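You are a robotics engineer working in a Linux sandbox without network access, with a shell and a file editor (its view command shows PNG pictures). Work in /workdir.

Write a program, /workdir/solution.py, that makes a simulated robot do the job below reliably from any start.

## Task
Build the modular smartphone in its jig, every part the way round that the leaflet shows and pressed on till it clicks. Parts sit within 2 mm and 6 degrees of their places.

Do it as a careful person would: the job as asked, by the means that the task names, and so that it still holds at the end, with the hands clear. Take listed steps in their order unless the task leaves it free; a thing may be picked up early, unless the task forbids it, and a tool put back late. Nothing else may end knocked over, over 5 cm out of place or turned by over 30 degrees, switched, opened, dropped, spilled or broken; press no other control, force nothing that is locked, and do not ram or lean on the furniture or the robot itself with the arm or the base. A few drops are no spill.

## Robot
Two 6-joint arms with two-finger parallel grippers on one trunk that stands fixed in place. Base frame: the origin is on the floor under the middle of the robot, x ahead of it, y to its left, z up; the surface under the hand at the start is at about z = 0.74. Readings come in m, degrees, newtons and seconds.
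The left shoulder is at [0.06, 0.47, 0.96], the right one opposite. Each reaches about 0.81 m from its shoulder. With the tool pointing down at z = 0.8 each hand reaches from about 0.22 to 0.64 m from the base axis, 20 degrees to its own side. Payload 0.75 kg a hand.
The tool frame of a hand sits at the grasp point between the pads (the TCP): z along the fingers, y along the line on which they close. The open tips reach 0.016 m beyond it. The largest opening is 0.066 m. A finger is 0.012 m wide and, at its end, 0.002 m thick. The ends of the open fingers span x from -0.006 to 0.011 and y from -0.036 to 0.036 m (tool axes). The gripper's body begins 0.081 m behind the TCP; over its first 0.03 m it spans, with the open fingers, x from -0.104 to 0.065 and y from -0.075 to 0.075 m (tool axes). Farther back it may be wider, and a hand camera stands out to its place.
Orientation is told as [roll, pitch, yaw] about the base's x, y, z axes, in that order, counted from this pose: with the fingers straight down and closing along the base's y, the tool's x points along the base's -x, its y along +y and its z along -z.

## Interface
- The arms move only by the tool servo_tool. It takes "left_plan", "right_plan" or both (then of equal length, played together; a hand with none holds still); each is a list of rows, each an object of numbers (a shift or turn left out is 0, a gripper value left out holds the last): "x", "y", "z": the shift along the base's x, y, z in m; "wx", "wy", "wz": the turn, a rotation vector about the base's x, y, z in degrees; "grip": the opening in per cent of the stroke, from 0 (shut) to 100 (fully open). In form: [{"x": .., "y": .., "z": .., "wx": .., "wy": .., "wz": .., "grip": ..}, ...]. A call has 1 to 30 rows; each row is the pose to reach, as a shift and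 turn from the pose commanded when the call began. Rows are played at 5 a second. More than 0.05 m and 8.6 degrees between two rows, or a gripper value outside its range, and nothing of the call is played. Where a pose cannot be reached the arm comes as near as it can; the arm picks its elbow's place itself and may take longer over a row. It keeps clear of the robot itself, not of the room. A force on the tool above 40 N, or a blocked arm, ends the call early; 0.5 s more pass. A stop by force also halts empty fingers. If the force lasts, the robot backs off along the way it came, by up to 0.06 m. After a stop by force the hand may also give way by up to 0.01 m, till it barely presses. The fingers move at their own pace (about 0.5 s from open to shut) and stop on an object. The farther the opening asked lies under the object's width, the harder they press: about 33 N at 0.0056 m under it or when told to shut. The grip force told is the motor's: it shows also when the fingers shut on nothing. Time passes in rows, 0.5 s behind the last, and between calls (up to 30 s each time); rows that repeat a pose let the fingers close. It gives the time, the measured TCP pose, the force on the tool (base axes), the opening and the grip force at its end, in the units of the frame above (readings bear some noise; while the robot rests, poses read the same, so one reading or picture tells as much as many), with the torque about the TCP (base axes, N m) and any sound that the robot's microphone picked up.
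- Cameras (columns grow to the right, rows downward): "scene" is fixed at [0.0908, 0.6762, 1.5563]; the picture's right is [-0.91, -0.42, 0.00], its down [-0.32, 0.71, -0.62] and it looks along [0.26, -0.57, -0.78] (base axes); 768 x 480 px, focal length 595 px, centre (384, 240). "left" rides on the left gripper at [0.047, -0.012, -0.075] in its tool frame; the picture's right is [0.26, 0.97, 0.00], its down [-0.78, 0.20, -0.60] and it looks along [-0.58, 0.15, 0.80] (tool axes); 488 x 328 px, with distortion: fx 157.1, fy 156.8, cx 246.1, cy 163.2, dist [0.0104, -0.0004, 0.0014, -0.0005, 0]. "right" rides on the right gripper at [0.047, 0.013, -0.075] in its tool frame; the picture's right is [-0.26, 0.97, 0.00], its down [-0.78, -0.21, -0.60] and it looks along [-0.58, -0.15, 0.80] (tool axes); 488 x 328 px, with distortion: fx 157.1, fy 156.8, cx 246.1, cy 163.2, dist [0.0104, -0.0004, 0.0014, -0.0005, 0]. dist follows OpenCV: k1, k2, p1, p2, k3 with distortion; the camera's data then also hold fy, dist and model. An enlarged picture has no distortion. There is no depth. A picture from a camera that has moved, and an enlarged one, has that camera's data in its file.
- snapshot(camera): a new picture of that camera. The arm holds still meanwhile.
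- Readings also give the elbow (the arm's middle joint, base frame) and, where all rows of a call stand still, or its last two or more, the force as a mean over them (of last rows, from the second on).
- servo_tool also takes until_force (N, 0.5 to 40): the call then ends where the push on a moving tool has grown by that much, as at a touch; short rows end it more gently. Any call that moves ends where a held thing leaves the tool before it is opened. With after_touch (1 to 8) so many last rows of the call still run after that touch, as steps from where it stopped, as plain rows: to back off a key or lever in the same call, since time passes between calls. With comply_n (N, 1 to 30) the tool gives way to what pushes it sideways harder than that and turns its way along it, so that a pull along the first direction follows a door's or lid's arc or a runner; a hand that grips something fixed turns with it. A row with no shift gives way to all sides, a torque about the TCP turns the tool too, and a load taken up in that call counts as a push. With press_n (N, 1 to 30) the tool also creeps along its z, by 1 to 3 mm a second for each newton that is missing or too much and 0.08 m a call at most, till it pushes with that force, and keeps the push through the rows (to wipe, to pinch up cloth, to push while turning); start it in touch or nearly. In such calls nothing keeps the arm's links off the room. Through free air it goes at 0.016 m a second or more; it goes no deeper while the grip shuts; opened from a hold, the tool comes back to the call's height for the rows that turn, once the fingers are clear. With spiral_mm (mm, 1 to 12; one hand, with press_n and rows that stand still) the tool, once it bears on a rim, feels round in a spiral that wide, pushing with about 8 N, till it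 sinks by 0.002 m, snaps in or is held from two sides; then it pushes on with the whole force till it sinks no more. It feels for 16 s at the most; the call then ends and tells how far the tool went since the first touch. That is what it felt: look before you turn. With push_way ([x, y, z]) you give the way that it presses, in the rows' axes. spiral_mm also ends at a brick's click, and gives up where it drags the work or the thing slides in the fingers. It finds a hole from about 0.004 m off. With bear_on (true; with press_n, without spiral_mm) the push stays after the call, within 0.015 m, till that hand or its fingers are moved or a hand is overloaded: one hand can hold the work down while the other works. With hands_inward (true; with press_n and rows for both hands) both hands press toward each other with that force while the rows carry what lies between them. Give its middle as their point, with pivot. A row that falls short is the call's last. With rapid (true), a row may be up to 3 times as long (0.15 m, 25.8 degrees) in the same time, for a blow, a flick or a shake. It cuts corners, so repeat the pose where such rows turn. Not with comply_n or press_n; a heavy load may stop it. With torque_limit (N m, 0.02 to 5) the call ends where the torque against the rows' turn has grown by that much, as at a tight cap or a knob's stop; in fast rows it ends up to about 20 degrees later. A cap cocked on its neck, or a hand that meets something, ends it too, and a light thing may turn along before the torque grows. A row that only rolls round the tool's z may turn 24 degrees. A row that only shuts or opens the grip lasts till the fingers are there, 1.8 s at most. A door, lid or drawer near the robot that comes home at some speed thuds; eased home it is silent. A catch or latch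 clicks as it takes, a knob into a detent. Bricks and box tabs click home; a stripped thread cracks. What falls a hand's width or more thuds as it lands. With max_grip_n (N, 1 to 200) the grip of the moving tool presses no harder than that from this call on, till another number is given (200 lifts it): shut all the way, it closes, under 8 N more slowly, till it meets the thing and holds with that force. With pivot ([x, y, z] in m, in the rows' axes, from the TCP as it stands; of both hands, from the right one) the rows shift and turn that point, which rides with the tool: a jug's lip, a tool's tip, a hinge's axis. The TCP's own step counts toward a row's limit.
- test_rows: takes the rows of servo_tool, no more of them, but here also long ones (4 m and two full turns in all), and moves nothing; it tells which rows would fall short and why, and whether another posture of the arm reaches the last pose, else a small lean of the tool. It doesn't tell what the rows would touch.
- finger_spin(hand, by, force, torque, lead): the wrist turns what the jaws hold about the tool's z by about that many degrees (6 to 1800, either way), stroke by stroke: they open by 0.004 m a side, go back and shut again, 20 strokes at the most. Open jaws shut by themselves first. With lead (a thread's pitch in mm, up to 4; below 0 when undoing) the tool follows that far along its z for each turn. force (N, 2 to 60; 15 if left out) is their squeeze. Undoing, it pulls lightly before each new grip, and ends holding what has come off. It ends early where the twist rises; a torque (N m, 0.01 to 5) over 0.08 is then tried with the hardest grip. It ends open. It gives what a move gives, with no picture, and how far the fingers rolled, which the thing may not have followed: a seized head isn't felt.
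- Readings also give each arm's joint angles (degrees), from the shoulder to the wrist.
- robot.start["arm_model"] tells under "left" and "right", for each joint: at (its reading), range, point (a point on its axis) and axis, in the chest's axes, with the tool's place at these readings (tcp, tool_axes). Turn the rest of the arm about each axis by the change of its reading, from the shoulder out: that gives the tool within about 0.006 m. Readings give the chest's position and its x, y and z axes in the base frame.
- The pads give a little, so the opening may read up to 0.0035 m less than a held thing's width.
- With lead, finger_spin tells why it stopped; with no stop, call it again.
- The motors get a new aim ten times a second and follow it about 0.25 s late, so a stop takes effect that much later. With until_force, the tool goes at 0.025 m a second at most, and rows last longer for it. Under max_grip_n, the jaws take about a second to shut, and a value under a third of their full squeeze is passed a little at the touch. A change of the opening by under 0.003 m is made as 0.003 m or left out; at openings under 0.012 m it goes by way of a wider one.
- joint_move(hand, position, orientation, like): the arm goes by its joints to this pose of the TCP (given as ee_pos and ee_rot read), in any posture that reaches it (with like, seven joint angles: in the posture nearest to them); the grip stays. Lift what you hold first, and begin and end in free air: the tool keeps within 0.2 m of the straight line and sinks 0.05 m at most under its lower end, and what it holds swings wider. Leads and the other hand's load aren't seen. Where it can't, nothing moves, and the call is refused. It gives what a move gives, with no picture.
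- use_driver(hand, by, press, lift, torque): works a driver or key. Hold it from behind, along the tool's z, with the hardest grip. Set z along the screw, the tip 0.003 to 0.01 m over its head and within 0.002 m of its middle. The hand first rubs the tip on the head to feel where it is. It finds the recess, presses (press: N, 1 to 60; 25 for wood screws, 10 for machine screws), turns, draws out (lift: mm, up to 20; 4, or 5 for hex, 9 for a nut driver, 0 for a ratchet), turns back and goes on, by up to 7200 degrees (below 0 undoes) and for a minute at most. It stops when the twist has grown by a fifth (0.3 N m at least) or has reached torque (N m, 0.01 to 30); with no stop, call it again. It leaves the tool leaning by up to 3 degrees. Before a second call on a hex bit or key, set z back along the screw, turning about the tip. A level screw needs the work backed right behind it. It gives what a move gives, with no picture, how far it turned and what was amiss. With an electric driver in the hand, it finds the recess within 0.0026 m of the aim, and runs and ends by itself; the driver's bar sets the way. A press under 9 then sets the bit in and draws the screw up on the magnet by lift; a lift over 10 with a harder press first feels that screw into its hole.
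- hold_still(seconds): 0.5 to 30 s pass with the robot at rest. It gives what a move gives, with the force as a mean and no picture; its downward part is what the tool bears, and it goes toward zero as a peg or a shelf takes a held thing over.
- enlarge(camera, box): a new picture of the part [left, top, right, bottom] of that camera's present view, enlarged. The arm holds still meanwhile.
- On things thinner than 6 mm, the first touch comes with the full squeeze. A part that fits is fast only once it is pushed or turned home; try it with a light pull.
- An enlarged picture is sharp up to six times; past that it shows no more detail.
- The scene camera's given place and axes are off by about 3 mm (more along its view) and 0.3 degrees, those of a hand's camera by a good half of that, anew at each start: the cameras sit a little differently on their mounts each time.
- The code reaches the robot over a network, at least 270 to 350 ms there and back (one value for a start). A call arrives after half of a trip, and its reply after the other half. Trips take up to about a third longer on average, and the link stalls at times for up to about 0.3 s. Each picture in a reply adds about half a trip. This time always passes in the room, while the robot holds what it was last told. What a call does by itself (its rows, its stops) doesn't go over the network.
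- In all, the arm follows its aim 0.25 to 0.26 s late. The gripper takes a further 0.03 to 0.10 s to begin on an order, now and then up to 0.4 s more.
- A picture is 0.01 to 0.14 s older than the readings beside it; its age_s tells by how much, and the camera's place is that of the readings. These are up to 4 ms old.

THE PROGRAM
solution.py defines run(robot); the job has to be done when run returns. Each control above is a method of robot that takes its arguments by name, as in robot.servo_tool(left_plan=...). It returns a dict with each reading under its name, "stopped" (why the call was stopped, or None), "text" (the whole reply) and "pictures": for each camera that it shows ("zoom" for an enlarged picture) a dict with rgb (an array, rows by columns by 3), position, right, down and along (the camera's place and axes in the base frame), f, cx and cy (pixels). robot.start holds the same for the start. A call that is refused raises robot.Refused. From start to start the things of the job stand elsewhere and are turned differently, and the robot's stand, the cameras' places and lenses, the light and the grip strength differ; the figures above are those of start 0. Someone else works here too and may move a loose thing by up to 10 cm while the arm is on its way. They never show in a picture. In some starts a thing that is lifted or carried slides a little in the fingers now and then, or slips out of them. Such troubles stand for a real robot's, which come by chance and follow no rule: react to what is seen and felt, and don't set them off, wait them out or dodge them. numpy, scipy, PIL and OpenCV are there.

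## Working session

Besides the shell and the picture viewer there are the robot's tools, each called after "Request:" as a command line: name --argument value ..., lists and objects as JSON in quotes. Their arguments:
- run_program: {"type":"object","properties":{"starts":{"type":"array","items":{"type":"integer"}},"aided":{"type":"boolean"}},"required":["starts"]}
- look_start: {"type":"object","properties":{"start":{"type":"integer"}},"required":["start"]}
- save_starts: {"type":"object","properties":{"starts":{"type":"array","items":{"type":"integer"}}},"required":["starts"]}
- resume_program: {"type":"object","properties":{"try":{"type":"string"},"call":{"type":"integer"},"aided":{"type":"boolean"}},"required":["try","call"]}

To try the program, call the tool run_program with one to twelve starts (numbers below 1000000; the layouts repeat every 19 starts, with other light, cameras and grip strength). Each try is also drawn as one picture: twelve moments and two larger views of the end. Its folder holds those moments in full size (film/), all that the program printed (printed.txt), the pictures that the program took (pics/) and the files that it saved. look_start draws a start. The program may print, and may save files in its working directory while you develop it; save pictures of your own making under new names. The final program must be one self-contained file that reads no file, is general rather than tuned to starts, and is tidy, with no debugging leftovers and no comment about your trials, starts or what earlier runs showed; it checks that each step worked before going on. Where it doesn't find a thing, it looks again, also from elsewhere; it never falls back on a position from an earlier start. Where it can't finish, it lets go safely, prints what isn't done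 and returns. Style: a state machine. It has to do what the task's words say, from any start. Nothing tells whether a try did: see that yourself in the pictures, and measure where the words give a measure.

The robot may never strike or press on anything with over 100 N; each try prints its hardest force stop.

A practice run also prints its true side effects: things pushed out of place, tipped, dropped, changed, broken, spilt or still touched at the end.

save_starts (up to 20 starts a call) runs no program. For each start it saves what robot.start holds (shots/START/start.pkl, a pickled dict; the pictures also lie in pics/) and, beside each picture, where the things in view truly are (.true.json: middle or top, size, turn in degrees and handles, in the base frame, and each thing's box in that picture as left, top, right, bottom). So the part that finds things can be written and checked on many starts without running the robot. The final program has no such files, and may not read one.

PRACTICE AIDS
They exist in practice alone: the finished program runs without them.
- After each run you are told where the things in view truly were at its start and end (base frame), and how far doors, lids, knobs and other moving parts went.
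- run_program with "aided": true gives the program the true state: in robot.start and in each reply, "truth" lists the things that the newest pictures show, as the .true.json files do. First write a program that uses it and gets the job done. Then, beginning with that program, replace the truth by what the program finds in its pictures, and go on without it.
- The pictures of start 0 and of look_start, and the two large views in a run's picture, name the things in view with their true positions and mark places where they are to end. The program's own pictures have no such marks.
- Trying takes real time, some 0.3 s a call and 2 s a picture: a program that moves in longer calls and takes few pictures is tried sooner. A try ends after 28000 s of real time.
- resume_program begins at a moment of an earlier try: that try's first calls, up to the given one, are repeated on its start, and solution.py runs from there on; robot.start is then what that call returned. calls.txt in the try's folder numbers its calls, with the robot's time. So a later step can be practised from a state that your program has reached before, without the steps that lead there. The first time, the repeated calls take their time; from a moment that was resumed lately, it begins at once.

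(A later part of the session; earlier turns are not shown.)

```bash
cd /workdir; cat dev/p3_arm.py dev/p4_plan.py
```

```text
# -------------------------------------------------------------------- arms

UPPER_ARM, FOREARM, HAND = 305.9, 300.0, 199.7
STROKE = 66.0
TOUCH = 3.0  # N that tell that a hand bears on something
SHOULDER = np.eye(6)[1]
# For each joint, in degrees: how far its aim has to lead before it overcomes its friction,
# and how far it strays from move to move.
STICKING = np.array([0.22, 0.25, 0.4, 0.03, 0.03, 0.3])
STRAYING = np.array([0.12, 0.12, 0.2, 0.13, 0.22, 0.15])
STIFFNESS = np.radians([43, 265, 227, 78, 37, 10])  # N m to the degree
WEIGHTS = np.array([9.1, 4.7, 2.3])  # N at the elbow, the wrist and the tool that make the arm sag


class Trouble(Exception):
    """A step didn't work."""


class Arm:
    """One arm with its hand and camera.

    tip is the true pose of the middle between the fingertips' ends. It is reckoned from the readings,
    the joints' offsets that were learnt from pictures, and what the last picture left over.
    """

    def __init__(self, robot, side):
        self.robot, self.side = robot, side
        start = robot.start
        self.shoulder = 1000 * (start["chest position"] + np.array(start["arm_model"][side]["point"][1]) @ start["chest axes"])
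        self.offsets, self.shift, self.turn = np.zeros(6), np.eye(4), np.eye(4)
        self.displacement, self.doubt = np.zeros(3), np.diag([1.5, 1.5, 1.5, 3, 3, 3, 5, 5, 5]) ** 2
        self.held, self.oriented = None, False
        self.clicks, self.pops = 0, []  # how often a catch was heard to take, and where the hand was when one let go
        self.keep_off = 20.0  # from the robot and the leaflet
        self.relax()
        self.tip_in_tool = pose((TIP_X, 0, TIP_Z))
        self.read(start)
        self.first_view = Picture(start["pictures"][side])
        self.mount = inverse(self.forward(self.joints)) @ self.first_view.pose

    def forward(self, joints):
        """The tool's pose for these angles: waist, shoulder, elbow, roll, pitch and twist."""
        upper = about("ZY", joints[:2])
        fore = upper @ about("y", joints[2])
        hand = fore @ about("ZYZ", joints[3:])
        return pose(self.shoulder + UPPER_ARM * upper[:, 2] + FOREARM * fore[:, 2] + HAND * hand[:, 2], hand)

    def backward(self, tool):
        """The angles for a pose of the tool, or for each of a list of poses."""
        x, y, z = (tool[..., :3, 3] - HAND * tool[..., :3, 2] - self.shoulder).T
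        elbow = np.arccos(np.clip((x * x + y * y + z * z - UPPER_ARM ** 2 - FOREARM ** 2) / (2 * UPPER_ARM * FOREARM), -1, 1))
        lift = np.arctan2(np.hypot(x, y), z) - np.arctan2(FOREARM * np.sin(elbow), UPPER_ARM + FOREARM * np.cos(elbow))
        waist = np.arctan2(y, x)
        xs, ys, zs = (about("zy", -np.degrees([waist, lift + elbow]).T) @ tool[..., :3, :3]).T
        return np.degrees([waist, lift, elbow, np.arctan2(zs[1], zs[0]), np.arccos(zs[2]), np.arctan2(ys[2], -xs[2])]).T

    def true_tool(self, joints):
        return self.shift @ self.forward(joints + self.offsets) @ self.turn

    def joints_for(self, tip):
        return self.backward(inverse(self.shift) @ tip @ inverse(self.turn @ self.tip_in_tool)) - self.offsets

    @property
    def tip(self):
        return self.tip_at(self.joints)

    @property
    def view(self):
        return self.first_view.moved(self.true_tool(self.joints) @ self.mount)

    def bodies(self):
        """The fingers, and what they hold."""
        tool = self.true_tool(self.joints)
        return fingers(tool, self.opening) + ([self.held.moved(self.tip @ self.held.pose)] if self.held else [])

    def photo(self, points):
        return enlarge(self.robot, self.side, self.view, points)

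    def learn(self, tool, doubt):
        """Takes in where a picture shows the tool to be, with that doubt along and about the base's axes."""
        def miss(errors):
            return difference(pose(errors[6:]) @ self.forward(self.joints + errors[:6]), tool)
        errors = before = np.r_[self.offsets, self.displacement]
        for _ in range(3):
            slopes = np.transpose([miss(errors + step) - miss(errors - step) for step in 0.5 * np.eye(9)])
            gain = self.doubt @ slopes.T @ np.linalg.inv(slopes @ self.doubt @ slopes.T + np.diag(doubt) ** 2)
            errors = before - gain @ (miss(errors) + slopes @ (before - errors))
        self.doubt = self.doubt - gain @ slopes @ self.doubt + 0.001 * np.eye(9)
        self.offsets, self.displacement, self.oriented = errors[:6], errors[6:], True
        model = self.forward(self.joints + self.offsets)
        self.shift, self.turn = pose((tool - model)[:3, 3]), pose(turn=model[:3, :3].T @ tool[:3, :3])

    def calibrate(self):
        """Finds the open fingertips in the camera's picture."""
        tool = self.true_tool(self.joints)
        picture = self.photo(apply(tool, [(x, y, TIP_Z) for x in (-12, 12) for y in (-42, 42)]))
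        starts = [tool @ pose((x, y, 0)) @ inverse(tool) for x in (0, -3, 3) for y in (0, -3, 3)]
        fits = [Fit(picture, self.bodies(), [], self.tip, (3, 3, 3, 0.05, 0.05, 0.05), (20, 12, 6, 3, 2), start) for start in starts]
        fit = max(fits, key=lambda fit: fit.score)
        if fit.score > 0.68:
            self.mount = inverse(fit.motion @ tool) @ picture.pose
        return fit.score > 0.68

    def tip_at(self, joints):
        return self.true_tool(joints) @ self.tip_in_tool

    def miss(self, tip):
        return difference(self.tip, tip)

    def levers(self, joints):
        """How the fingertips move along and about the base's axes for a degree of each joint."""
        return np.transpose([difference(self.tip_at(joints + step), self.tip_at(joints - step)) for step in 0.5 * np.eye(6)])

    def leaning(self, force):
        """How far the joints' aims have to lead for the fingertips to push down with this force."""
        return -np.degrees(force * self.levers(self.joints)[2]) / 1000 / STIFFNESS

    def command_for(self, joints):
        """The pose to be commanded for the sagging arm to rest at these angles."""
        def energy(angles):
            tool = self.forward(angles)
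            return WEIGHTS @ (UPPER_ARM * np.cos(np.radians(angles[1])), tool[2, 3] - HAND * tool[2, 2], tool[2, 3]) / 1000
        torques = np.degrees([energy(joints + step) - energy(joints - step) for step in 0.5 * np.eye(6)])
        return self.forward(joints + torques / STIFFNESS)

    def sticking(self, joints):
        """The shoulder sticks the more, the farther the arm reaches out."""
        return self.friction + SHOULDER * np.linalg.norm((self.forward(joints)[:3, 3] - self.shoulder)[:2]) / 1000

    def read(self, reply):
        side = self.side
        turn = about("xyz", reply[side + "_ee_rot"]) @ np.diag([-1.0, 1.0, -1.0])
        self.joints = self.backward(pose(1000 * np.array(reply[side + "_ee_pos"]), turn))
        self.force = np.array(reply.get(side + "_mean force", reply[side + "_wrist_force"]))
        self.opening = 1000 * reply[side + "_grip_width"]
        self.squeezing = reply[side + "_grasp_force"] > 3 and self.opening > 2
        heard = "".join(line for line in reply["text"].splitlines() if line.startswith("heard"))
        self.clicks += heard.count("snap") + heard.count("click")
        self.pops += [self.tip[:3, 3]] * heard.count("pop")

    def play(self, aims, opening=None):
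        """Leads the joints' aim through these angles, a row for each, or more where the step is long."""
        played = [self.joints + self.lead]
        for joints in aims:
            step = np.linalg.norm(difference(self.forward(joints), self.forward(played[-1])).reshape(2, 3), axis=1)
            played += list(np.linspace(played[-1], joints, 2 + int(np.max(step / (40, 7))))[1:])
        grip = {} if opening is None else {"grip": float(np.clip(100 * opening / STROKE, 0, 100))}
        for first in range(0, len(played) - 1, 30):
            start, *tools = [self.command_for(joints) for joints in played[first:first + 31]]
            steps = [(difference(tool, start) / (1000, 1000, 1000, 1, 1, 1)).round(6).tolist() for tool in tools]
            rows = [dict(zip(("x", "y", "z", "wx", "wy", "wz"), step), **grip) for step in steps]
            reply = self.robot.servo_tool(**{self.side + "_plan": rows})
            self.read(reply)
            self.keep_off += 5 * ("robot's body" in reply["text"])
            if reply["stopped"] or "out of reach" in reply["text"]:
                self.relax()
                raise Trouble(reply["stopped"] or "the arm falls short")
        self.lead = played[-1] - self.joints

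    def relax(self):
        """Forgets what was learnt about the joints' aims and friction."""
        self.lead, self.friction = np.zeros(6), STICKING.copy()
        self.unsure = np.array([np.diag([1.0, 0.4 * band]) ** 2 for band in STICKING])

    def follow(self, path, ways, opening=None):
        """Moves through these angles in free air. Each joint is led by its friction in the way that it
        goes, and is left at rest in the end. Where the joints stop tells about their aims and friction."""
        travelled = np.abs(path[-1] - self.joints).max()
        aims = [joints + way * self.sticking(joints) for joints, way in zip([self.joints, *path], [ways[0], *ways])]
        self.play(aims + aims[-1:] * 2 + [path[-1]], opening)
        self.unsure += np.diag([0.03 + min(0.03 * travelled, 0.7), 0.01]) ** 2
        slopes = np.c_[np.ones(6), ways[-1]]
        spread = np.einsum("jab,jb->ja", self.unsure, slopes)
        noise = STRAYING ** 2 + ((1 - np.abs(ways[-1])) * 2 * self.friction) ** 2
        gain = spread / (np.sum(spread * slopes, axis=1) + noise)[:, None]
        self.unsure -= gain[:, :, None] * spread[:, None, :]
        self.friction = np.clip(self.friction + gain[:, 1] * self.lead, 0, 3 * STICKING)
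        self.lead = self.lead * (1 - gain[:, 0])

    def lowest(self, tip):
        """The height of the fingertips at that pose, or of the lowest corner of what they hold."""
        return apply(tip, self.held.corners() if self.held else np.zeros((1, 3)))[:, 2].min()

    def line(self, start, end):
        """Joint angles close together between these two. The wrist keeps over a straight line,
        and rises where the turning hand would dip."""
        first, last = self.forward(start), self.forward(end)
        heights = [self.lowest(self.tip_at(joints)) for joints in (start, end)]
        path = [start]
        for share in np.linspace(0, 1, 31)[1:]:
            blend = first + share * (last - first)
            tool = pose(blend[:3, 3] - HAND * blend[:3, 2] + HAND * unit(blend[:3, 2]), np.c_[blend[:3, :2], unit(blend[:3, 2])])
            joints = np.r_[self.backward(tool)[:5], start[5] + share * (end[5] - start[5])]
            dip = np.interp(share, (0, 1), heights) - self.lowest(self.tip_at(joints))
            path.append(self.backward(raised(self.forward(joints), max(dip, 0))))

    def travel(self, *tips, opening=None):
        """Goes through these poses on straight lines."""
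        path, ways = [self.joints], []
        for tip in tips:
            line = self.line(path[-1], self.joints_for(tip))
            tools = [self.forward(joints) for joints in line]
            steps = np.array([difference(a, b) for a, b in zip(tools, tools[1:])]).reshape(-1, 2, 3)
            rows = np.r_[0, np.cumsum((np.linalg.norm(steps, axis=2) / (20, 6)).max(1))]
            marks = np.linspace(0, rows[-1], int(rows[-1]) + 2)
            leg = np.transpose([np.interp(marks, rows, angles) for angles in line.T])
            path += list(leg[1:])
            ways += list(np.clip(np.diff(leg, axis=0) / 0.08, -1, 1))
        self.follow(path[1:], ways, opening)

    def nearest(self, tip, slack):
        """The joint angles for a short move. Waist, elbow and twist stick, so they stay where they
        are nearly right, and the wrist makes up for it."""
        joints = self.joints_for(tip)
        free = np.abs(joints - self.joints) >= slack * np.array([0.25, 0, 0.6, 0, 0, 0.5])
        joints = np.where(free, joints, self.joints)
        weights = np.array([1, 1, 1, 0.05, 0.05, 0.3])
        wanted = weights * difference(tip, self.tip_at(joints))
        joints[free] += np.linalg.lstsq(weights[:, None] * self.levers(joints)[:, free], wanted, rcond=None)[0]
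        return joints

    def step(self, tip, slack=1.0):
        """A short, slow move."""
        joints = self.nearest(tip, slack)
        rows = 1 + int(np.linalg.norm(self.miss(tip)[:3]) / 2.5)
        self.follow(np.linspace(self.joints, joints, rows + 1)[1:], [np.clip((joints - self.joints) / 0.08, -1, 1)] * rows)

    def settle(self, tip, tolerance, touch=0.0):
        """Short moves till the fingertips are within tolerance of that pose: sideways, upright and in degrees.
        It will also do if they bear on something up to touch mm above it."""
        for attempt in range(20):
            miss, allowed = self.miss(tip), np.array(tolerance)[[0, 0, 1, 2, 2, 2]] * (1 + attempt / 15)
            if np.all(np.abs(miss) <= allowed):
                return
            if self.force[2] > 5 and 0 < miss[2] < touch and np.all(np.abs(np.delete(miss / allowed, 2)) < 2):
                return self.relax()
            if self.force[2] > 8 and attempt:
                break
            self.step(tip)
        self.relax()
        raise Trouble("the hand doesn't come to its place")

    def land(self, tip, slack):
        """Sinks from a little above, by the shoulder alone, till the fingertips or what they hold bear at
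        about that pose. Tells whether they do."""
        joints = self.nearest(tip, slack)
        sticking, poised = self.sticking(joints), np.where(SHOULDER, self.joints, joints)
        aims = [poised + np.clip((joints - self.joints) / 0.08, -1, 1) * sticking * (1 - SHOULDER)] * 2 + [poised + SHOULDER * sticking]
        for beyond in (2, 4.5, 7):
            end = joints + SHOULDER * (sticking + self.leaning(2.5) - beyond / self.levers(joints)[2, 1])
            self.play(aims + list(np.linspace(aims[-1], end, 6)[1:]) + [end] * 2)
            if self.force[2] > TOUCH or self.miss(tip)[2] < -2:
                break
            aims = [end]
        return self.force[2] > TOUCH

    def landings(self, target, slack, tries):
        """Lands at the pose that target() gives, and as long as the caller asks for more, lifts and lands
        again, aiming off by what the landings missed so far."""
        missed = np.zeros(3)
        for attempt in range(tries):
            aim = pose(-missed / (attempt + 2)) @ target()
            self.land(aim, slack)
            missed[:2] += np.clip(self.miss(aim)[:2], -2, 2)
            yield attempt
            self.step(raised(target(), max(self.miss(target())[2], 0) + 4))

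    def bears_at(self, height):
        """A picture tells least well how far off the held part is. Corrects that by the height at which it is
        known to bear, and tells whether it was about there."""
        part = self.bodies()[-1].pose
        ray, below = part[:3, 3] - self.view.pose[:3, 3], height - part[2, 3]
        self.held.pose = inverse(self.tip) @ pose(0.6 * np.clip(below, -2.5, 2.5) * ray / ray[2]) @ part
        return abs(below) < 2

    def press(self, forces):
        """Pushes down with one force after the other till something clicks or the fingertips slide, and eases off."""
        joints, start, clicks, lean = self.joints, self.tip, self.clicks, self.leaning(1.0)
        poised = joints + SHOULDER * self.sticking(joints)
        for low, high in zip([4, *forces], forces):
            self.play([poised + force * lean for force in [*np.linspace(low, high, 4), high, high]])
            if self.clicks > clicks or self.force[2] > 31 or np.hypot(*self.miss(start)[:2]) > 1.8:
                break
        self.play([poised + share * high * lean for share in (0.6, 0.3, 0)] + [self.joints] * 2)

    def ease_off(self):
        self.play([self.joints] * 2)

    def grip(self, opening):
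        self.play([self.joints + self.lead] * 3, opening)


# ---------------------------------------------------------------- planning

CARRY = 790.0  # the height at which the fingertips, or what they hold, cross the bench
CLEAR = 270.0  # and how far they then stay ahead of the robot

# The leaflet's order, with each part's seat in the frame.
SEATS = {name: (*POCKETS[name], 0) for name in ("battery", "logic board", "silver camera", "gold camera", "earpiece", "red camera")}
SEATS["chip shield"] = (-45, -17, 3)
SEATS.update({name: (*POCKETS[name], 0) for name in ("vibration module", "headphone module", "socket board", "card reader", "speaker")})
SEATS.update({"flex strip": (9.5, 3.8, 4), "back shell": (0, 0, 0.4), "lens bezel": (-52, 22, 11.5)})

RESTING_HEIGHT = 1.2  # a part lies that far above its seat till it is pressed
# These parts look the same when turned by so many degrees.
SYMMETRY = {"silver camera": 90, "gold camera": 90, "red camera": 90, "vibration module": 90,
            "earpiece": 180, "chip shield": 180, "flex strip": 180}

# Where the fingertips take hold of a part, how they are turned, the width that they close on,
# and a cost for holds that are less sure.
HOLDS = {name: [((0, 0, 2.2 if name == "battery" else 1.0 if SIZES[name][2] < 4 else 1.6), turn, SIZES[name][across], 0)
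                for turn, across in ((0, 1), (90, 0))] for name in SEATS}
HOLDS.update({"socket board": [((0, 0, 1.0), 0, 28, 0), ((0, -8.5, 1.0), 90, 14, 3)],
              "flex strip": [((0, 0, 2.6), 0, 7.1, 0), ((0, 0, 3.2), 90, 22, 3)],
              "back shell": [((6, 0, 16), turn, 33.4, 0) for turn in range(0, 180, 30)]})
SPARES = {9: 0.0, 6: 0.4, 4: 1.2}  # how much wider than a part the fingers may open to take it, and at what cost
# Where a part is pressed.
PRESS_POINTS = {name: (0, 0, SHAPES[name][-1].corners[:, 2].max()) for name in SEATS}
PRESS_POINTS.update({"flex strip": (0, 0, 5.2), "back shell": (6, 0, 22)})

TILTS = np.arange(-40, 41, 4)
RELAY_COST = 2.5
# The outermost points of a hand, from the middle between its fingertips.
HAND_POINTS = np.array([(x, side * y, z) for side in (-1, 1) for x, y, z in (
    (-104, 20, -100), (-28, 72, -95), (20, 72, -95), (58, 15, -92), (39, 20, -76),
    (-20, 58, -68), (19, 58, -75), (-18, 52, -50), (15, 54, -50))], float)
ROBOT = Body("robot", np.eye(4), [block(0, 0, 362, 1300, 800, 842, BLACK, vague=True),
                                  *[disc(60, y, 160, 842, 1000, BLACK, vague=True) for y in (-470, 470)]])


def leaning_tip(point, turn, tilt, shift):
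    """A pose of the fingertips, tilted about the line on which they close. Their lower corner is at the
    height of point, and their middle is moved by shift so that this corner comes nearer to it."""
    lift = TIP_WIDTH / 2 * abs(np.sin(np.radians(tilt)))
    return pose(point, about("z", turn) @ FINGERS_DOWN) @ pose((np.sign(tilt) * shift, 0, -lift), about("y", tilt))


def crowding(tips, openings, obstacles):
    """A cost for how near the fingers come to other things, at each of these poses and openings."""
    outline = np.array([(x * (5 + 0.25 * up), side * (out + 0.45 * up), -up, 1)
                        for x in (-1, 0, 1) for side in (-1, 1) for out, up in ((0.1, 0), (2, 0), (2, 2), (2, 5), (2, 12))])
    points = outline + openings[:, None, None] / 2 * np.sign(outline) * (0, 1, 0, 0)
    near = [body for body in obstacles if distance(tips[0, :3, 3], [body]) < 70]
    return 0.4 * np.maximum(1 - distance((points @ tips.transpose(0, 2, 1))[..., :3], near).min(1), 0) ** 2


class Grips:
    """The ways to hold a part: the poses of the fingertips in the part's axes, and the widths that they close on."""

    def __init__(self, name):
        ways = [(leaning_tip(point, turn + half, tilt, min(abs(tilt) / 6, 2.5)), width, cost + max(width + 9 - STROKE, 0))
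                for point, turn, width, cost in HOLDS[name] for half in (0, 180) for tilt in TILTS]
        self.poses, self.widths, self.costs = map(np.array, zip(*ways))


def strain(arm, tips, jig):
    """How awkward each of these poses of the fingertips is for an arm; infinite where it is out of reach.
    The hand keeps away from the robot, and from the leaflet, which leans back beyond the work."""
    _, _, elbow, roll, pitch, twist = arm.joints_for(tips).T
    raised_elbow = arm.joints_for(raised(tips, 40))[:, 2]
    tilt = np.degrees(np.arccos(np.clip(-tips[:, 2, 2], -1, 1)))
    slant = np.degrees(np.arccos(-tips[:, 2, :3] @ unit(arm.tip_in_tool[:3, 3] - arm.mount[:3, 3])))
    hand = HAND_POINTS @ tips[:, :3, :3].transpose(0, 2, 1) + tips[:, None, :3, 3]
    leaflet = np.maximum(jig[0, 3] + 95, tips[:, :1, 3] + 45) + 0.5 * (hand[..., 2] - TABLE) - hand[..., 0]
    room = np.minimum(distance(hand, [ROBOT]), leaflet).min(1)
    cost = (tilt / 18) ** 2 + (slant / 70) ** 2 + np.maximum(34 - elbow, 0) / 12 + (twist / 400) ** 2 + (np.maximum(arm.keep_off - room, 0) / 6) ** 2
    return np.where((elbow > 22) & (raised_elbow > 18) & (pitch > 12) & (np.abs(roll) < 100) & (np.abs(twist) < 165), cost, np.inf)


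def easiest(arms, tips, jig, extra=0.0):
    """The arm and the pose that are least awkward, with an extra cost for each pose."""
    costs = np.array([strain(arm, tips, jig) for arm in arms]) + extra
    if not np.isfinite(costs.min()):
        raise Trouble("out of reach")
    arm, way = np.unravel_index(costs.argmin(), costs.shape)
    return arms[arm], tips[way]


def viewpoints(arms, point, height, turns=(0,)):
    """Poses of the fingertips that point at a place from that far, upright or leaning toward a shoulder."""
    tips = []
    for arm, turn, tilt in itertools.product(arms, turns, range(0, 51, 5)):
        lean = Rotation.from_rotvec(tilt * unit(np.cross(UP, arm.shoulder - point)), degrees=True).as_matrix()
        tips.append(pose(point, lean @ about("z", turn) @ FINGERS_DOWN) @ pose((0, 0, -height)))
    return np.array(tips)


def pressing_pose(name, seat, others, arms, jig):
    """The arm and the pose for pressing a part with the shut fingers. The push has to go through the part's
    middle, so fingers that lean bear on it with their lower corner. Upright ones keep it level."""
    ways = list(itertools.product(range(0, 360, 30), TILTS))
    tips = seat @ np.array([leaning_tip(PRESS_POINTS[name], turn, tilt, TIP_WIDTH / 2 * np.cos(np.radians(tilt))) for turn, tilt in ways])
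    arm, tip = easiest(arms, tips, jig, 2 * crowding(tips, np.zeros(len(tips)), others) + [1.0 * (tilt != 0) for _, tilt in ways])
    return arm, raised(tip, RESTING_HEIGHT)


def resting_places(part, others, arms, front):
    """Level poses for a part with free room around: on a board, on its pad, or on the table between the other
    things and its front edge. Those that are nearest to both shoulders are taken, and those nearest to the part."""
    boards = [body for body in others if body.name in BOARDS]
    length, width, _ = SIZES[part.name]
    corners = np.vstack([body.corners() for body in [part, *others]])[:, :2]
    nearest = front + max(length, width, 50) / 2
    outline = ConvexHull(np.vstack([corners, corners * (0, 1) + (nearest - 10, 0)]))
    grid = np.array(list(itertools.product(*map(np.arange, (nearest, outline.min_bound[1]), outline.max_bound, (6, 10)))))
    grid = grid[(grid @ outline.equations[:, :2].T + outline.equations[:, 2]).max(1) < -9]
    outer = np.array([(x * length, y * width, 0) for x in np.linspace(-0.5, 0.5, 9) for y in (-0.5, 0, 0.5)])
    feet = outer * (1.2 if length > 90 else 0.7) + (3, 0, 0) * np.sign(outer) - UP
    places = []
    for level in (TABLE, TABLE + BOARD_TOP, TABLE + POST_TOP):
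        higher = [Body(body.name, body.pose, [solid]) for body in others for solid in body.solids[:None if body in boards else 2]
                  if apply(body.pose, solid.corners)[:, 2].max() > level + 1]
        spots = np.c_[grid, np.full(len(grid), level)]
        spots = spots[(distance(spots, higher) > min(length, width) / 2 + 11) & ((level == TABLE) | (distance(spots - UP, boards) < 0))]
        orders = [np.argsort(np.max([np.linalg.norm(spots - end, axis=1) for end in ends], axis=0))[:120]
                  for ends in ([arm.shoulder for arm in arms], [part.pose[:3, 3]])]
        for yaw, order in itertools.product(yaw_of(boards[-1].pose) + np.arange(0, 360, 30), orders):
            turn, at = about("z", yaw), spots[order, None]
            free = distance(at + outer @ turn.T, higher).min(1) > 11
            free &= (level == TABLE) | (distance(at + feet @ turn.T, boards).max(1) < 0)
            places += [pose(spot, turn) for spot in at[free, 0][:30:10]]
    return places


class Route:
    """How a part gets from where it lies toward its seat: the arm, the grip, and where it is set down.
    If no one grip suits both places, the part is first set down in between and taken anew."""

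    def __init__(self, part, seat, others, arms, jig, front):
        grips = Grips(part.name)
        parts = [body for body in others if body.name in SEATS]

        def costs(at):
            return np.array([strain(arm, at @ grips.poses, jig) for arm in arms])

        opened = np.array([crowding(part.pose @ grips.poses, grips.widths + spare - 1, others) + cost for spare, cost in SPARES.items()])
        taking = costs(part.pose) + opened.min(0) + grips.costs
        seating = costs(seat) + crowding(seat @ grips.poses, grips.widths + 4, parts) + grips.costs
        self.goal, total = seat, taking + seating
        self.cost = total.min()
        if self.cost > taking.min() + seating.min() + RELAY_COST:
            for place in resting_places(part, others, arms, front):
                resting = costs(place)
                cost = (taking + resting).min() + (resting + seating).min() + RELAY_COST
                if cost < self.cost:
                    self.goal, self.cost, total = place, cost, taking + resting
        if not np.isfinite(self.cost):
            raise Trouble("out of reach")
        arm, way = np.unravel_index(total.argmin(), total.shape)
        self.arm, self.grip, self.width, self.last = arms[arm], grips.poses[way], grips.widths[way], self.goal is seat
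        self.spare = list(SPARES)[opened[:, way].argmin()]
```

```bash
cd /workdir; cat dev/p5_task.py
```

```text
# ------------------------------------------------------------------- bench

LANDMARKS, LOOSE = ("jig", *BOARDS), ("back shell", "battery")
AROUND = np.array([(0, 0), (-50, 70), (-50, -70), (40, 70), (40, -70)])  # where to look for what was moved
MIDDLE, EXTENT = np.array([400.0, 0.0, 0.0]), 620  # the part of the bench that the arms can get at
# Places for the left hand that are out of the way; those for the right one lie opposite.
PARKING = (300, 440, 980)
ASIDE = ((280, 110, 1050), PARKING, (330, 700, 980))

# How far things may be off along and about their axes.
LYING_FLAT = (10, 10, 8, 0.3, 0.3, 4)
LYING_ANYHOW = (8, 8, 4, 10, 10, 8)
ON_ITS_POST = (2, 2, 0.3, 0.3, 0.3, 3)
LYING_LEVEL = (4, 4, 0.8, 0.7, 0.7, 6)
IN_THE_FINGERS = (1.5, 1.5, 0.5, 0.5, 1, 2)


def moved(bodies, motion):
    return [body.moved(motion @ body.pose) for body in bodies]


def square(point, half):
    return ring(*point[:2], 2 * half, 2 * half, point[2])


def gap(part, place):
    """How far the corners of a part are from where they are to be, seen from above."""
    return np.abs(apply(inverse(place), part.around(0)[:4]) - part.moved(np.eye(4)).around(0)[:4])[:, :2].max()


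def identify(picture, bodies, others, doubt, last=None):
    """Fits bodies that were found by their outline in each way round, level and leaning, and returns the best fit.
    Among ways round that look alike it takes the one that is nearest to the pose in which they were last seen."""
    frame = bodies[0].pose
    leans = [(0, 0), (14, 0), (-14, 0), (0, 14), (0, -14)] if doubt[3] > 1 else [(0, 0)]
    starts = [frame @ pose(turn=about("xyz", (*lean, yaw))) @ inverse(frame) for lean in leans for yaw in (0, 180, 90, 270)]
    fits = [Fit(picture, bodies, others, frame, doubt, (32, 24, 12, 6, 3, 2), start) for start in starts]
    return max(fits, key=lambda fit: fit.score - (0 if last is None else abs(yaw_of(fit.motion @ frame @ inverse(last))) / 2000))


def laid_down(part, eye, others, span=50):
    """Slides a part along the line of sight, by up to span mm, till it lies on what is under it. Returns that pose."""
    length, width, _ = SIZES[part.name]
    underside = apply(part.pose, [(x * length, y * width, 0) for x in np.linspace(-0.45, 0.45, 7) for y in np.linspace(-0.45, 0.45, 7)])
    shifts = np.arange(-span, span, 0.25)[:, None] * unit(part.pose[:3, 3] - eye)
    points = underside + shifts[:, None]
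    touches = np.minimum(distance(points, others), points[..., 2] - TABLE).min(1) < 0
    return pose(shifts[np.argmax(touches)] * touches.any()) @ part.pose


def turned_like(name, at, last):
    """Of the poses in which a part looks the same, the one that is turned most like the last."""
    turn = yaw_of(inverse(at) @ last)
    return at @ flat(0, 0, 0, turn - wrap(turn, SYMMETRY.get(name, 360)))


class Bench:
    """What is known of the things on the bench, and the looks and moves that keep it up to date."""

    def __init__(self, robot):
        self.robot = robot
        self.arms = [Arm(robot, side) for side in ("left", "right")]
        self.scene = Picture(robot.start["pictures"]["scene"])
        self.things = {}
        self.bases = {}  # the landmark on which a part sits in its proper place
        self.front = None  # where the bench ends toward the robot

    @property
    def jig(self):
        return self.things["jig"].pose

    def seat(self, name):
        return self.jig @ pose(SEATS[name])

    def group(self, name):
        return [self.things[name]] + [self.things[part] for part, base in self.bases.items() if base == name]

    def besides(self, bodies):
        return [body for body in self.things.values() if body.name not in [other.name for other in bodies]]

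    def cross(self, arm, tip, opening=None):
        """Takes a hand to a pose, over the top of everything on the bench."""
        shifts = [np.maximum((CLEAR - end[0, 3], 0, CARRY - arm.lowest(end)), 0) for end in (arm.tip, tip)]
        ends = [pose(shift) @ end for shift, end in zip(shifts, (arm.tip, tip)) if shift.max() > 1]
        near = np.all(np.abs(arm.miss(tip)) < (10, 10, 99, 10, 10, 10))
        arm.travel(*([] if near else ends), tip, opening=opening)

    def park(self, arm, place=PARKING):
        tip = pose(place * np.array([1, np.sign(arm.shoulder[1]), 1]), FINGERS_DOWN)
        if np.linalg.norm(arm.miss(tip)[:3]) > 70:
            self.cross(arm, tip)

    def go(self, arm, tip, opening=None):
        """Takes a hand to a pose, with the other one out of its way."""
        self.park(self.arms[arm is self.arms[0]])
        self.cross(arm, tip, opening)

    def overlook(self, names):
        """Looks for these things with the scene camera, with the arms now here, now there. Tells whether all were found."""
        missing = list(names)
        for place in ASIDE:
            for arm in self.arms:
                self.park(arm, place)
            self.scene = Picture(self.robot.snapshot(camera="scene")["pictures"]["scene"]).moved(self.scene.pose)
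            missing = [name for name in missing if not self.spot(name)]
            if not missing:
                break
        return not missing

    def spot(self, name):
        """Looks for one thing in the scene camera's picture. A landmark lies flat on the bench, which tells about the camera's place."""
        at = pose(MIDDLE + (TABLE + FLOOR_HEIGHT * (name == "jig")) * UP)
        if name in self.things:
            bodies = moved(self.group(name), at @ inverse(self.things[name].pose))
        else:
            bodies = [Body(name, at)] + [Body(part, at @ pose((x, y, POST_TOP))) for part, (x, y) in BOARDS.get(name, {}).items()]
        others = self.besides(bodies) + [ROBOT]
        grain = np.clip(SIZES[name][1] / 28, 1, 3)
        for motion in search(self.scene, bodies, others if name in LANDMARKS else [], at[:3, 3], EXTENT, range(0, 360, 6), grain, 3):
            guess = moved(bodies, motion)
            picture = enlarge(self.robot, "scene", self.scene, guess[0].around(20))
            fit = identify(picture, guess, others, LYING_FLAT if name in LANDMARKS else LYING_ANYHOW)
            if fit.score > 0.65:
                found = fit.motion @ guess[0].pose
                level = flat(*found[:2, 3], at[2, 3], yaw_of(found)) @ inverse(found) if name in LANDMARKS else np.eye(4)
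                self.scene.pose = level @ self.scene.pose
                self.things.update({body.name: body for body in moved(guess, level @ fit.motion)})
                self.bases.update({body.name: name for body in bodies[1:]})
                if name in SEATS:
                    self.things[name].pose = laid_down(self.things[name], self.scene.pose[:3, 3], others[:-1])
                return True
        return False

    def find_front(self):
        """Follows the bare bench in the scene camera's picture from the things toward the robot, and returns where it ends."""
        things = list(self.things.values())
        corners = np.vstack([body.corners() for body in things])
        low, high = corners.min(0), corners.max(0)
        xs, ys = np.meshgrid(np.arange(high[0], low[0] - 90, -3), np.arange(low[1], high[1], 3), indexing="ij")
        ground = np.dstack([xs, ys, TABLE + 0 * xs])
        colours, shown = np.log(np.abs(self.scene.colours(self.scene.project(ground)[0])) + 20), self.scene.shows(ground)
        between = colours[shown & (xs > low[0]) & (distance(ground, things) > 10)]
        colour = np.median(between[between[:, 2] > np.median(between[:, 2]) - 0.2], axis=0)
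        bare = np.sum(shown & (np.abs(colours - colour).max(-1) < 0.3), axis=1) > 15
        return xs[np.cumprod(bare | (xs[:, 0] > low[0])).sum() - 1, 0]

    def orient(self, arm):
        """Learns from two looks at the jig where an arm truly is."""
        for height, turns in ((110, (0,)), (90, (-60, 60))):
            self.go(*easiest([arm], viewpoints([arm], self.jig[:3, 3], height, turns), self.jig), STROKE)
            if arm.oriented or arm.calibrate():
                self.take_bearings(arm, "jig")
        if not arm.oriented:
            raise Trouble("the fingertips aren't seen")

    def take_bearings(self, arm, name=None):
        """Learns from a picture of a landmark, the nearest one if none is named, where a hand truly is."""
        tip = arm.tip
        below = np.r_[tip[:2, 3], TABLE + POST_TOP]
        away, name = (0, name) if name else min((distance(below, [self.things[name]]), name) for name in LANDMARKS)
        if away > 40:
            return
        group = self.group(name)
        others = arm.bodies() + self.besides(group + arm.bodies())
        hidden = [np.abs(body.corners() - below)[:, :2].max() for body in others if body.name in SEATS and distance(tip[:3, 3], [body]) < 30]
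        picture = arm.photo(square(below, max([40 + away, *hidden]) + 30) if tip[2, 3] < CARRY + 25 else group[0].around(30))
        doubt = (3, 3, 1.5, 0.5, 0.5, 0.6) if arm.oriented else (15, 15, 15, 5, 5, 5)
        fit = match(picture, group, others, pose(tip[:3, 3]), doubt, 25 if arm.oriented else 70, 8)
        if fit.score < 0.45:
            raise Trouble(f"the {name} isn't seen")
        seen = inverse(fit.motion) @ tip
        miss = difference(tip, seen)
        if name != "jig" and (np.hypot(*miss[:2]) > 6 or abs(miss[5]) > 1.5):
            slide = flat(*tip[:2, 3], 0, miss[5]) @ flat(*-seen[:2, 3], 0)
            for body in group:
                body.pose = slide @ body.pose
            seen = slide @ seen
        arm.learn(seen @ inverse(arm.tip_in_tool), (1.5, 1.5, 1, 0.3, 0.3, 0.4))

    def locate(self, arm, part):
        """Fits a part near the place where it is thought to lie. A loose one is taken to lie level on what is
        under it, unless it clearly leans. Tells whether it is there."""
        picture, others, seat = arm.photo(part.around(6)), self.besides([part]), self.seat(part.name)
        level, loose = part.moved(flat(*part.pose[:3, 3], yaw_of(part.pose))), part.name not in self.bases
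        if gap(level, seat) < 2.5:
            level.pose[2, 3] = seat[2, 3] + RESTING_HEIGHT
        elif loose:
            level.pose = laid_down(level, picture.pose[:3, 3], others, 6)
        fit = match(picture, [level], arm.bodies() + others, level.pose, LYING_LEVEL if loose else ON_ITS_POST, 8, 12)
        score, found = fit.score, fit.motion @ level.pose
        if loose and score < 0.85:
            fit = match(picture, [part], arm.bodies() + others, part.pose, LYING_ANYHOW, 8, 12)
            if fit.score > score + 0.08:
                score, found = fit.score, fit.motion @ part.pose
        if score > 0.5:
            part.pose = found
        return score > 0.5

    def check_hold(self, arm):
        """Measures how the part sits in the fingers. Tells whether it is seen there."""
        *hand, part = arm.bodies()
        fit = match(arm.photo(part.around(5)), [part], hand + self.besides([part]), arm.tip, IN_THE_FINGERS, 6, 8)
        if fit.score > 0.45:
            arm.held.pose = inverse(arm.tip) @ fit.motion @ part.pose
        return fit.score > 0.45

    def seek(self, name, places, last):
        """Looks for a part around these places with the hands' cameras. Tells whether it was found."""
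        half, others = np.hypot(*SIZES[name][:2]) / 2, list(self.things.values())
        for place in places:
            point = np.r_[place, TABLE + POST_TOP]
            tips = viewpoints(self.arms, point, 55, (-30, 0, 30))
            if not any(np.isfinite(strain(arm, tips, self.jig)).any() for arm in self.arms):
                continue
            arm, tip = easiest(self.arms, tips, self.jig)
            self.go(arm, tip, STROKE)
            self.take_bearings(arm)
            guess = Body(name, pose(point))
            picture = arm.photo(square(point, 65 + half))
            for motion in search(picture, [guess], arm.bodies(), point, 65, range(0, 360, 10), max(0.6, half / 30), 4):
                part = guess.moved(motion @ guess.pose)
                part.pose = laid_down(part, picture.pose[:3, 3], others)
                fit = identify(arm.photo(part.around(8)), [part], arm.bodies() + others, LYING_ANYHOW, last)
                if fit.score > 0.65:
                    self.things[name] = part.moved(turned_like(name, fit.motion @ part.pose, self.jig if last is None else last))
                    return True
        return False

    def find(self, name):
        """Looks for a part where it was last seen, then with the scene camera, then all over the bench."""
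        self.bases.pop(name, None)
        last = self.things.pop(name).pose if name in self.things else None
        near = [] if last is None else last[:2, 3] + AROUND
        everywhere = itertools.product(np.arange(self.front + 70, self.jig[0, 3] + 170, 110), self.jig[1, 3] + np.arange(-440, 390, 110))
        return self.seek(name, near, last) or self.overlook([name]) or self.seek(name, everywhere, last)


# ----------------------------------------------------------- state machine

PAD_GIVE = 1.2  # the opening reads that much less than the width of what is held
PUSHES = (12, 20, 28, 33, 37)
TROUBLES_ALLOWED, PLANS_ALLOWED, PRESSES_ALLOWED = 8, 30, 5  # for each part


class Assembly:
    """The state machine. Each state is a method that returns the next one."""

    def __init__(self, robot):
        self.bench = Bench(robot)
        self.to_do = list(SEATS)
        self.arm = self.route = None
        self.troubles = self.plans = self.presses = 0

    @property
    def part(self):
        return self.bench.things[self.to_do[0]]

    @property
    def clicked(self):
        """Whether one more catch has taken than has let go."""
        return sum(arm.clicks - len(arm.pops) for arm in self.bench.arms) > 0

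    @property
    def gripping(self):
        return abs(self.arm.opening + PAD_GIVE - self.route.width) < 2

    def run(self):
        state = self.survey
        while state:
            try:
                state = state()
            except (Trouble, self.bench.robot.Refused) as trouble:
                print(f"{self.to_do[0] if self.to_do else 'parking'}: {trouble}")
                self.troubles += 1
                if self.troubles > TROUBLES_ALLOWED + 3:
                    break
                state = self.recover if self.troubles <= TROUBLES_ALLOWED and self.to_do else self.give_up
        print("Not done: " + ", ".join(self.to_do) if self.to_do else "The phone is built.")

    def survey(self):
        """Finds what lies on the bench with the scene camera, and where the arms truly are."""
        bench = self.bench
        bench.overlook([name for name in (*LANDMARKS, *LOOSE) if name in BOARDS or name not in bench.things])
        if not all(name in bench.things for name in LANDMARKS):
            raise Trouble("the jig or a board isn't seen")
        bench.front = bench.front or bench.find_front()
        for arm in bench.arms:
            bench.orient(arm)
        return self.plan

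    def plan(self):
        """Decides what the present part needs next."""
        bench, name = self.bench, self.to_do[0]
        self.plans += 1
        if self.clicked:
            return self.advance
        if self.plans > PLANS_ALLOWED:
            return self.give_up
        if name not in bench.things:
            return self.find
        if gap(self.part, bench.seat(name)) < 1.5 and self.presses < PRESSES_ALLOWED:
            return self.press
        self.route = Route(self.part, bench.seat(name), bench.besides([self.part]), bench.arms, bench.jig, bench.front)
        self.arm = self.route.arm
        return self.pick

    def pick(self):
        bench, arm, part, route = self.bench, self.arm, self.part, self.route
        planned = part.pose
        bench.go(arm, raised(part.pose @ route.grip, 30), route.width + route.spare)
        bench.take_bearings(arm)
        if not bench.locate(arm, part):
            return self.find
        if np.abs(difference(part.pose, planned)).max() > 8:
            return self.plan
        arm.settle(raised(part.pose @ route.grip, 10), (1.5, 1.5, 1.2))
        if not bench.locate(arm, part):
            return self.find
        arm.settle(part.pose @ route.grip, (1.2, 0.6, 1.2), touch=2.0)
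        bench.bases.pop(part.name, None)
        arm.grip(route.width - 6)
        if not self.gripping:
            raise Trouble("the fingers didn't close on the part")
        arm.held, self.presses = part.moved(inverse(arm.tip) @ part.pose), 0
        arm.step(raised(arm.tip, max(CARRY - 20 - part.pose[2, 3], 12)))
        bench.check_hold(arm)
        return self.set_down

    def set_down(self):
        bench, arm, last = self.bench, self.arm, self.route.last
        goal = raised(self.route.goal, RESTING_HEIGHT * last)

        def above(height=0.0):
            return raised(goal @ inverse(arm.held.pose), height)

        def measure():
            bench.take_bearings(arm)
            if not bench.check_hold(arm) and last:
                raise Trouble("the part isn't seen in the fingers")

        def within(tolerance):
            return gap(arm.bodies()[-1], goal) < tolerance + 2 * (not last)

        bench.go(arm, above(23))
        measure()
        arm.settle(above(7), (1.5, 1.5, 0.8))
        measure()
        for attempt in arm.landings(above, 0.7, 14):
            down = within(2.0) and arm.bears_at(goal[2, 3])
            if self.clicked or down and within(0.8) or attempt % 4 == 3:
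                arm.ease_off()
                if self.clicked:
                    return self.release
                measure()
                if down and within(0.8):
                    return self.release
        raise Trouble("the part doesn't come down in its place")

    def release(self):
        arm = self.arm
        self.part.pose = arm.bodies()[-1].pose
        arm.held = None
        arm.grip(self.route.width + 4)
        arm.step(raised(arm.tip, 12))
        return self.plan if self.clicked else self.inspect

    def inspect(self):
        bench, arm = self.bench, self.arm
        arm.travel(raised(arm.tip, 8), opening=max(arm.opening, 35))
        bench.take_bearings(arm)
        return self.plan if bench.locate(arm, self.part) else self.find

    def press(self):
        """Presses the present part, at first gently. If a catch was heard to let go, the parts near that place get their turn."""
        bench, seated = self.bench, self.bench.group("jig")[1:]
        pops = [place for arm in bench.arms for place in arm.pops]
        suspects = [self.part] + sorted(seated, key=lambda body: min([distance(place, [body]) for place in pops], default=0))[:3 * bool(pops)]
        part = suspects[self.presses % len(suspects)]
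        self.presses += 1
        arm, tip = pressing_pose(part.name, bench.seat(part.name), [body for body in seated if body is not part], bench.arms, bench.jig)
        self.arm = arm
        bench.go(arm, raised(tip, 16), 0)
        bench.take_bearings(arm)
        arm.settle(raised(tip, 6), (1.5, 1.5, 1.5))
        for _ in arm.landings(lambda: tip, 1.5, 10):
            if self.clicked:
                break
            if np.hypot(*arm.miss(tip)[:2]) < 1.1:
                arm.press(PUSHES[:3 + self.presses // 2])
                break
        arm.step(raised(arm.tip, 12))
        return self.plan if self.clicked else self.inspect

    def advance(self):
        bench, name = self.bench, self.to_do.pop(0)
        bench.things[name], bench.bases[name] = Body(name, bench.seat(name)), "jig"
        print(f"{name}: clicked into its seat")
        self.troubles = self.plans = self.presses = 0
        for arm in bench.arms:
            arm.clicks, arm.pops = 0, []
        return self.plan if self.to_do else self.finish

    def find(self):
        if not self.bench.find(self.to_do[0]):
            raise Trouble("the part isn't found")
        return self.plan

    def recover(self):
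        """Backs off upward, and goes on according to what the hand still holds."""
        arm = self.arm
        if not arm:
            return self.survey
        if arm.held and (self.clicked or not self.gripping):
            self.part.pose, arm.held = arm.bodies()[-1].pose, None
        if arm.squeezing and not arm.held:
            arm.grip(arm.opening + 5)
        arm.step(raised(arm.tip, max(CARRY - arm.lowest(arm.tip), 0)))
        if arm.held:
            return self.put_aside
        if self.clicked:
            return self.plan
        return self.survey if self.troubles % 3 == 0 else self.find

    def put_aside(self):
        """Chooses a free place where what the hand holds can be set down, to be taken anew."""
        bench, arm = self.bench, self.arm
        part = arm.bodies()[-1]
        places = np.array(resting_places(part, bench.besides([part]), bench.arms, bench.front))
        _, tip = easiest([arm], places @ inverse(arm.held.pose), bench.jig)
        self.route.goal, self.route.last = tip @ arm.held.pose, False
        return self.set_down

    def give_up(self):
        """Lowers what the hand still holds onto what is under it, and lets go."""
        arm = self.arm
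        if arm and arm.held:
            part = arm.bodies()[-1]
            down = laid_down(part, part.pose[:3, 3] + UP, self.bench.besides([part])) @ inverse(arm.held.pose)
            arm.held = None
            try:
                arm.step(down)
            finally:
                arm.grip(arm.opening + 6)
        return self.finish

    def finish(self):
        for arm in self.bench.arms:
            self.bench.park(arm)


def run(robot):
    Assembly(robot).run()
```

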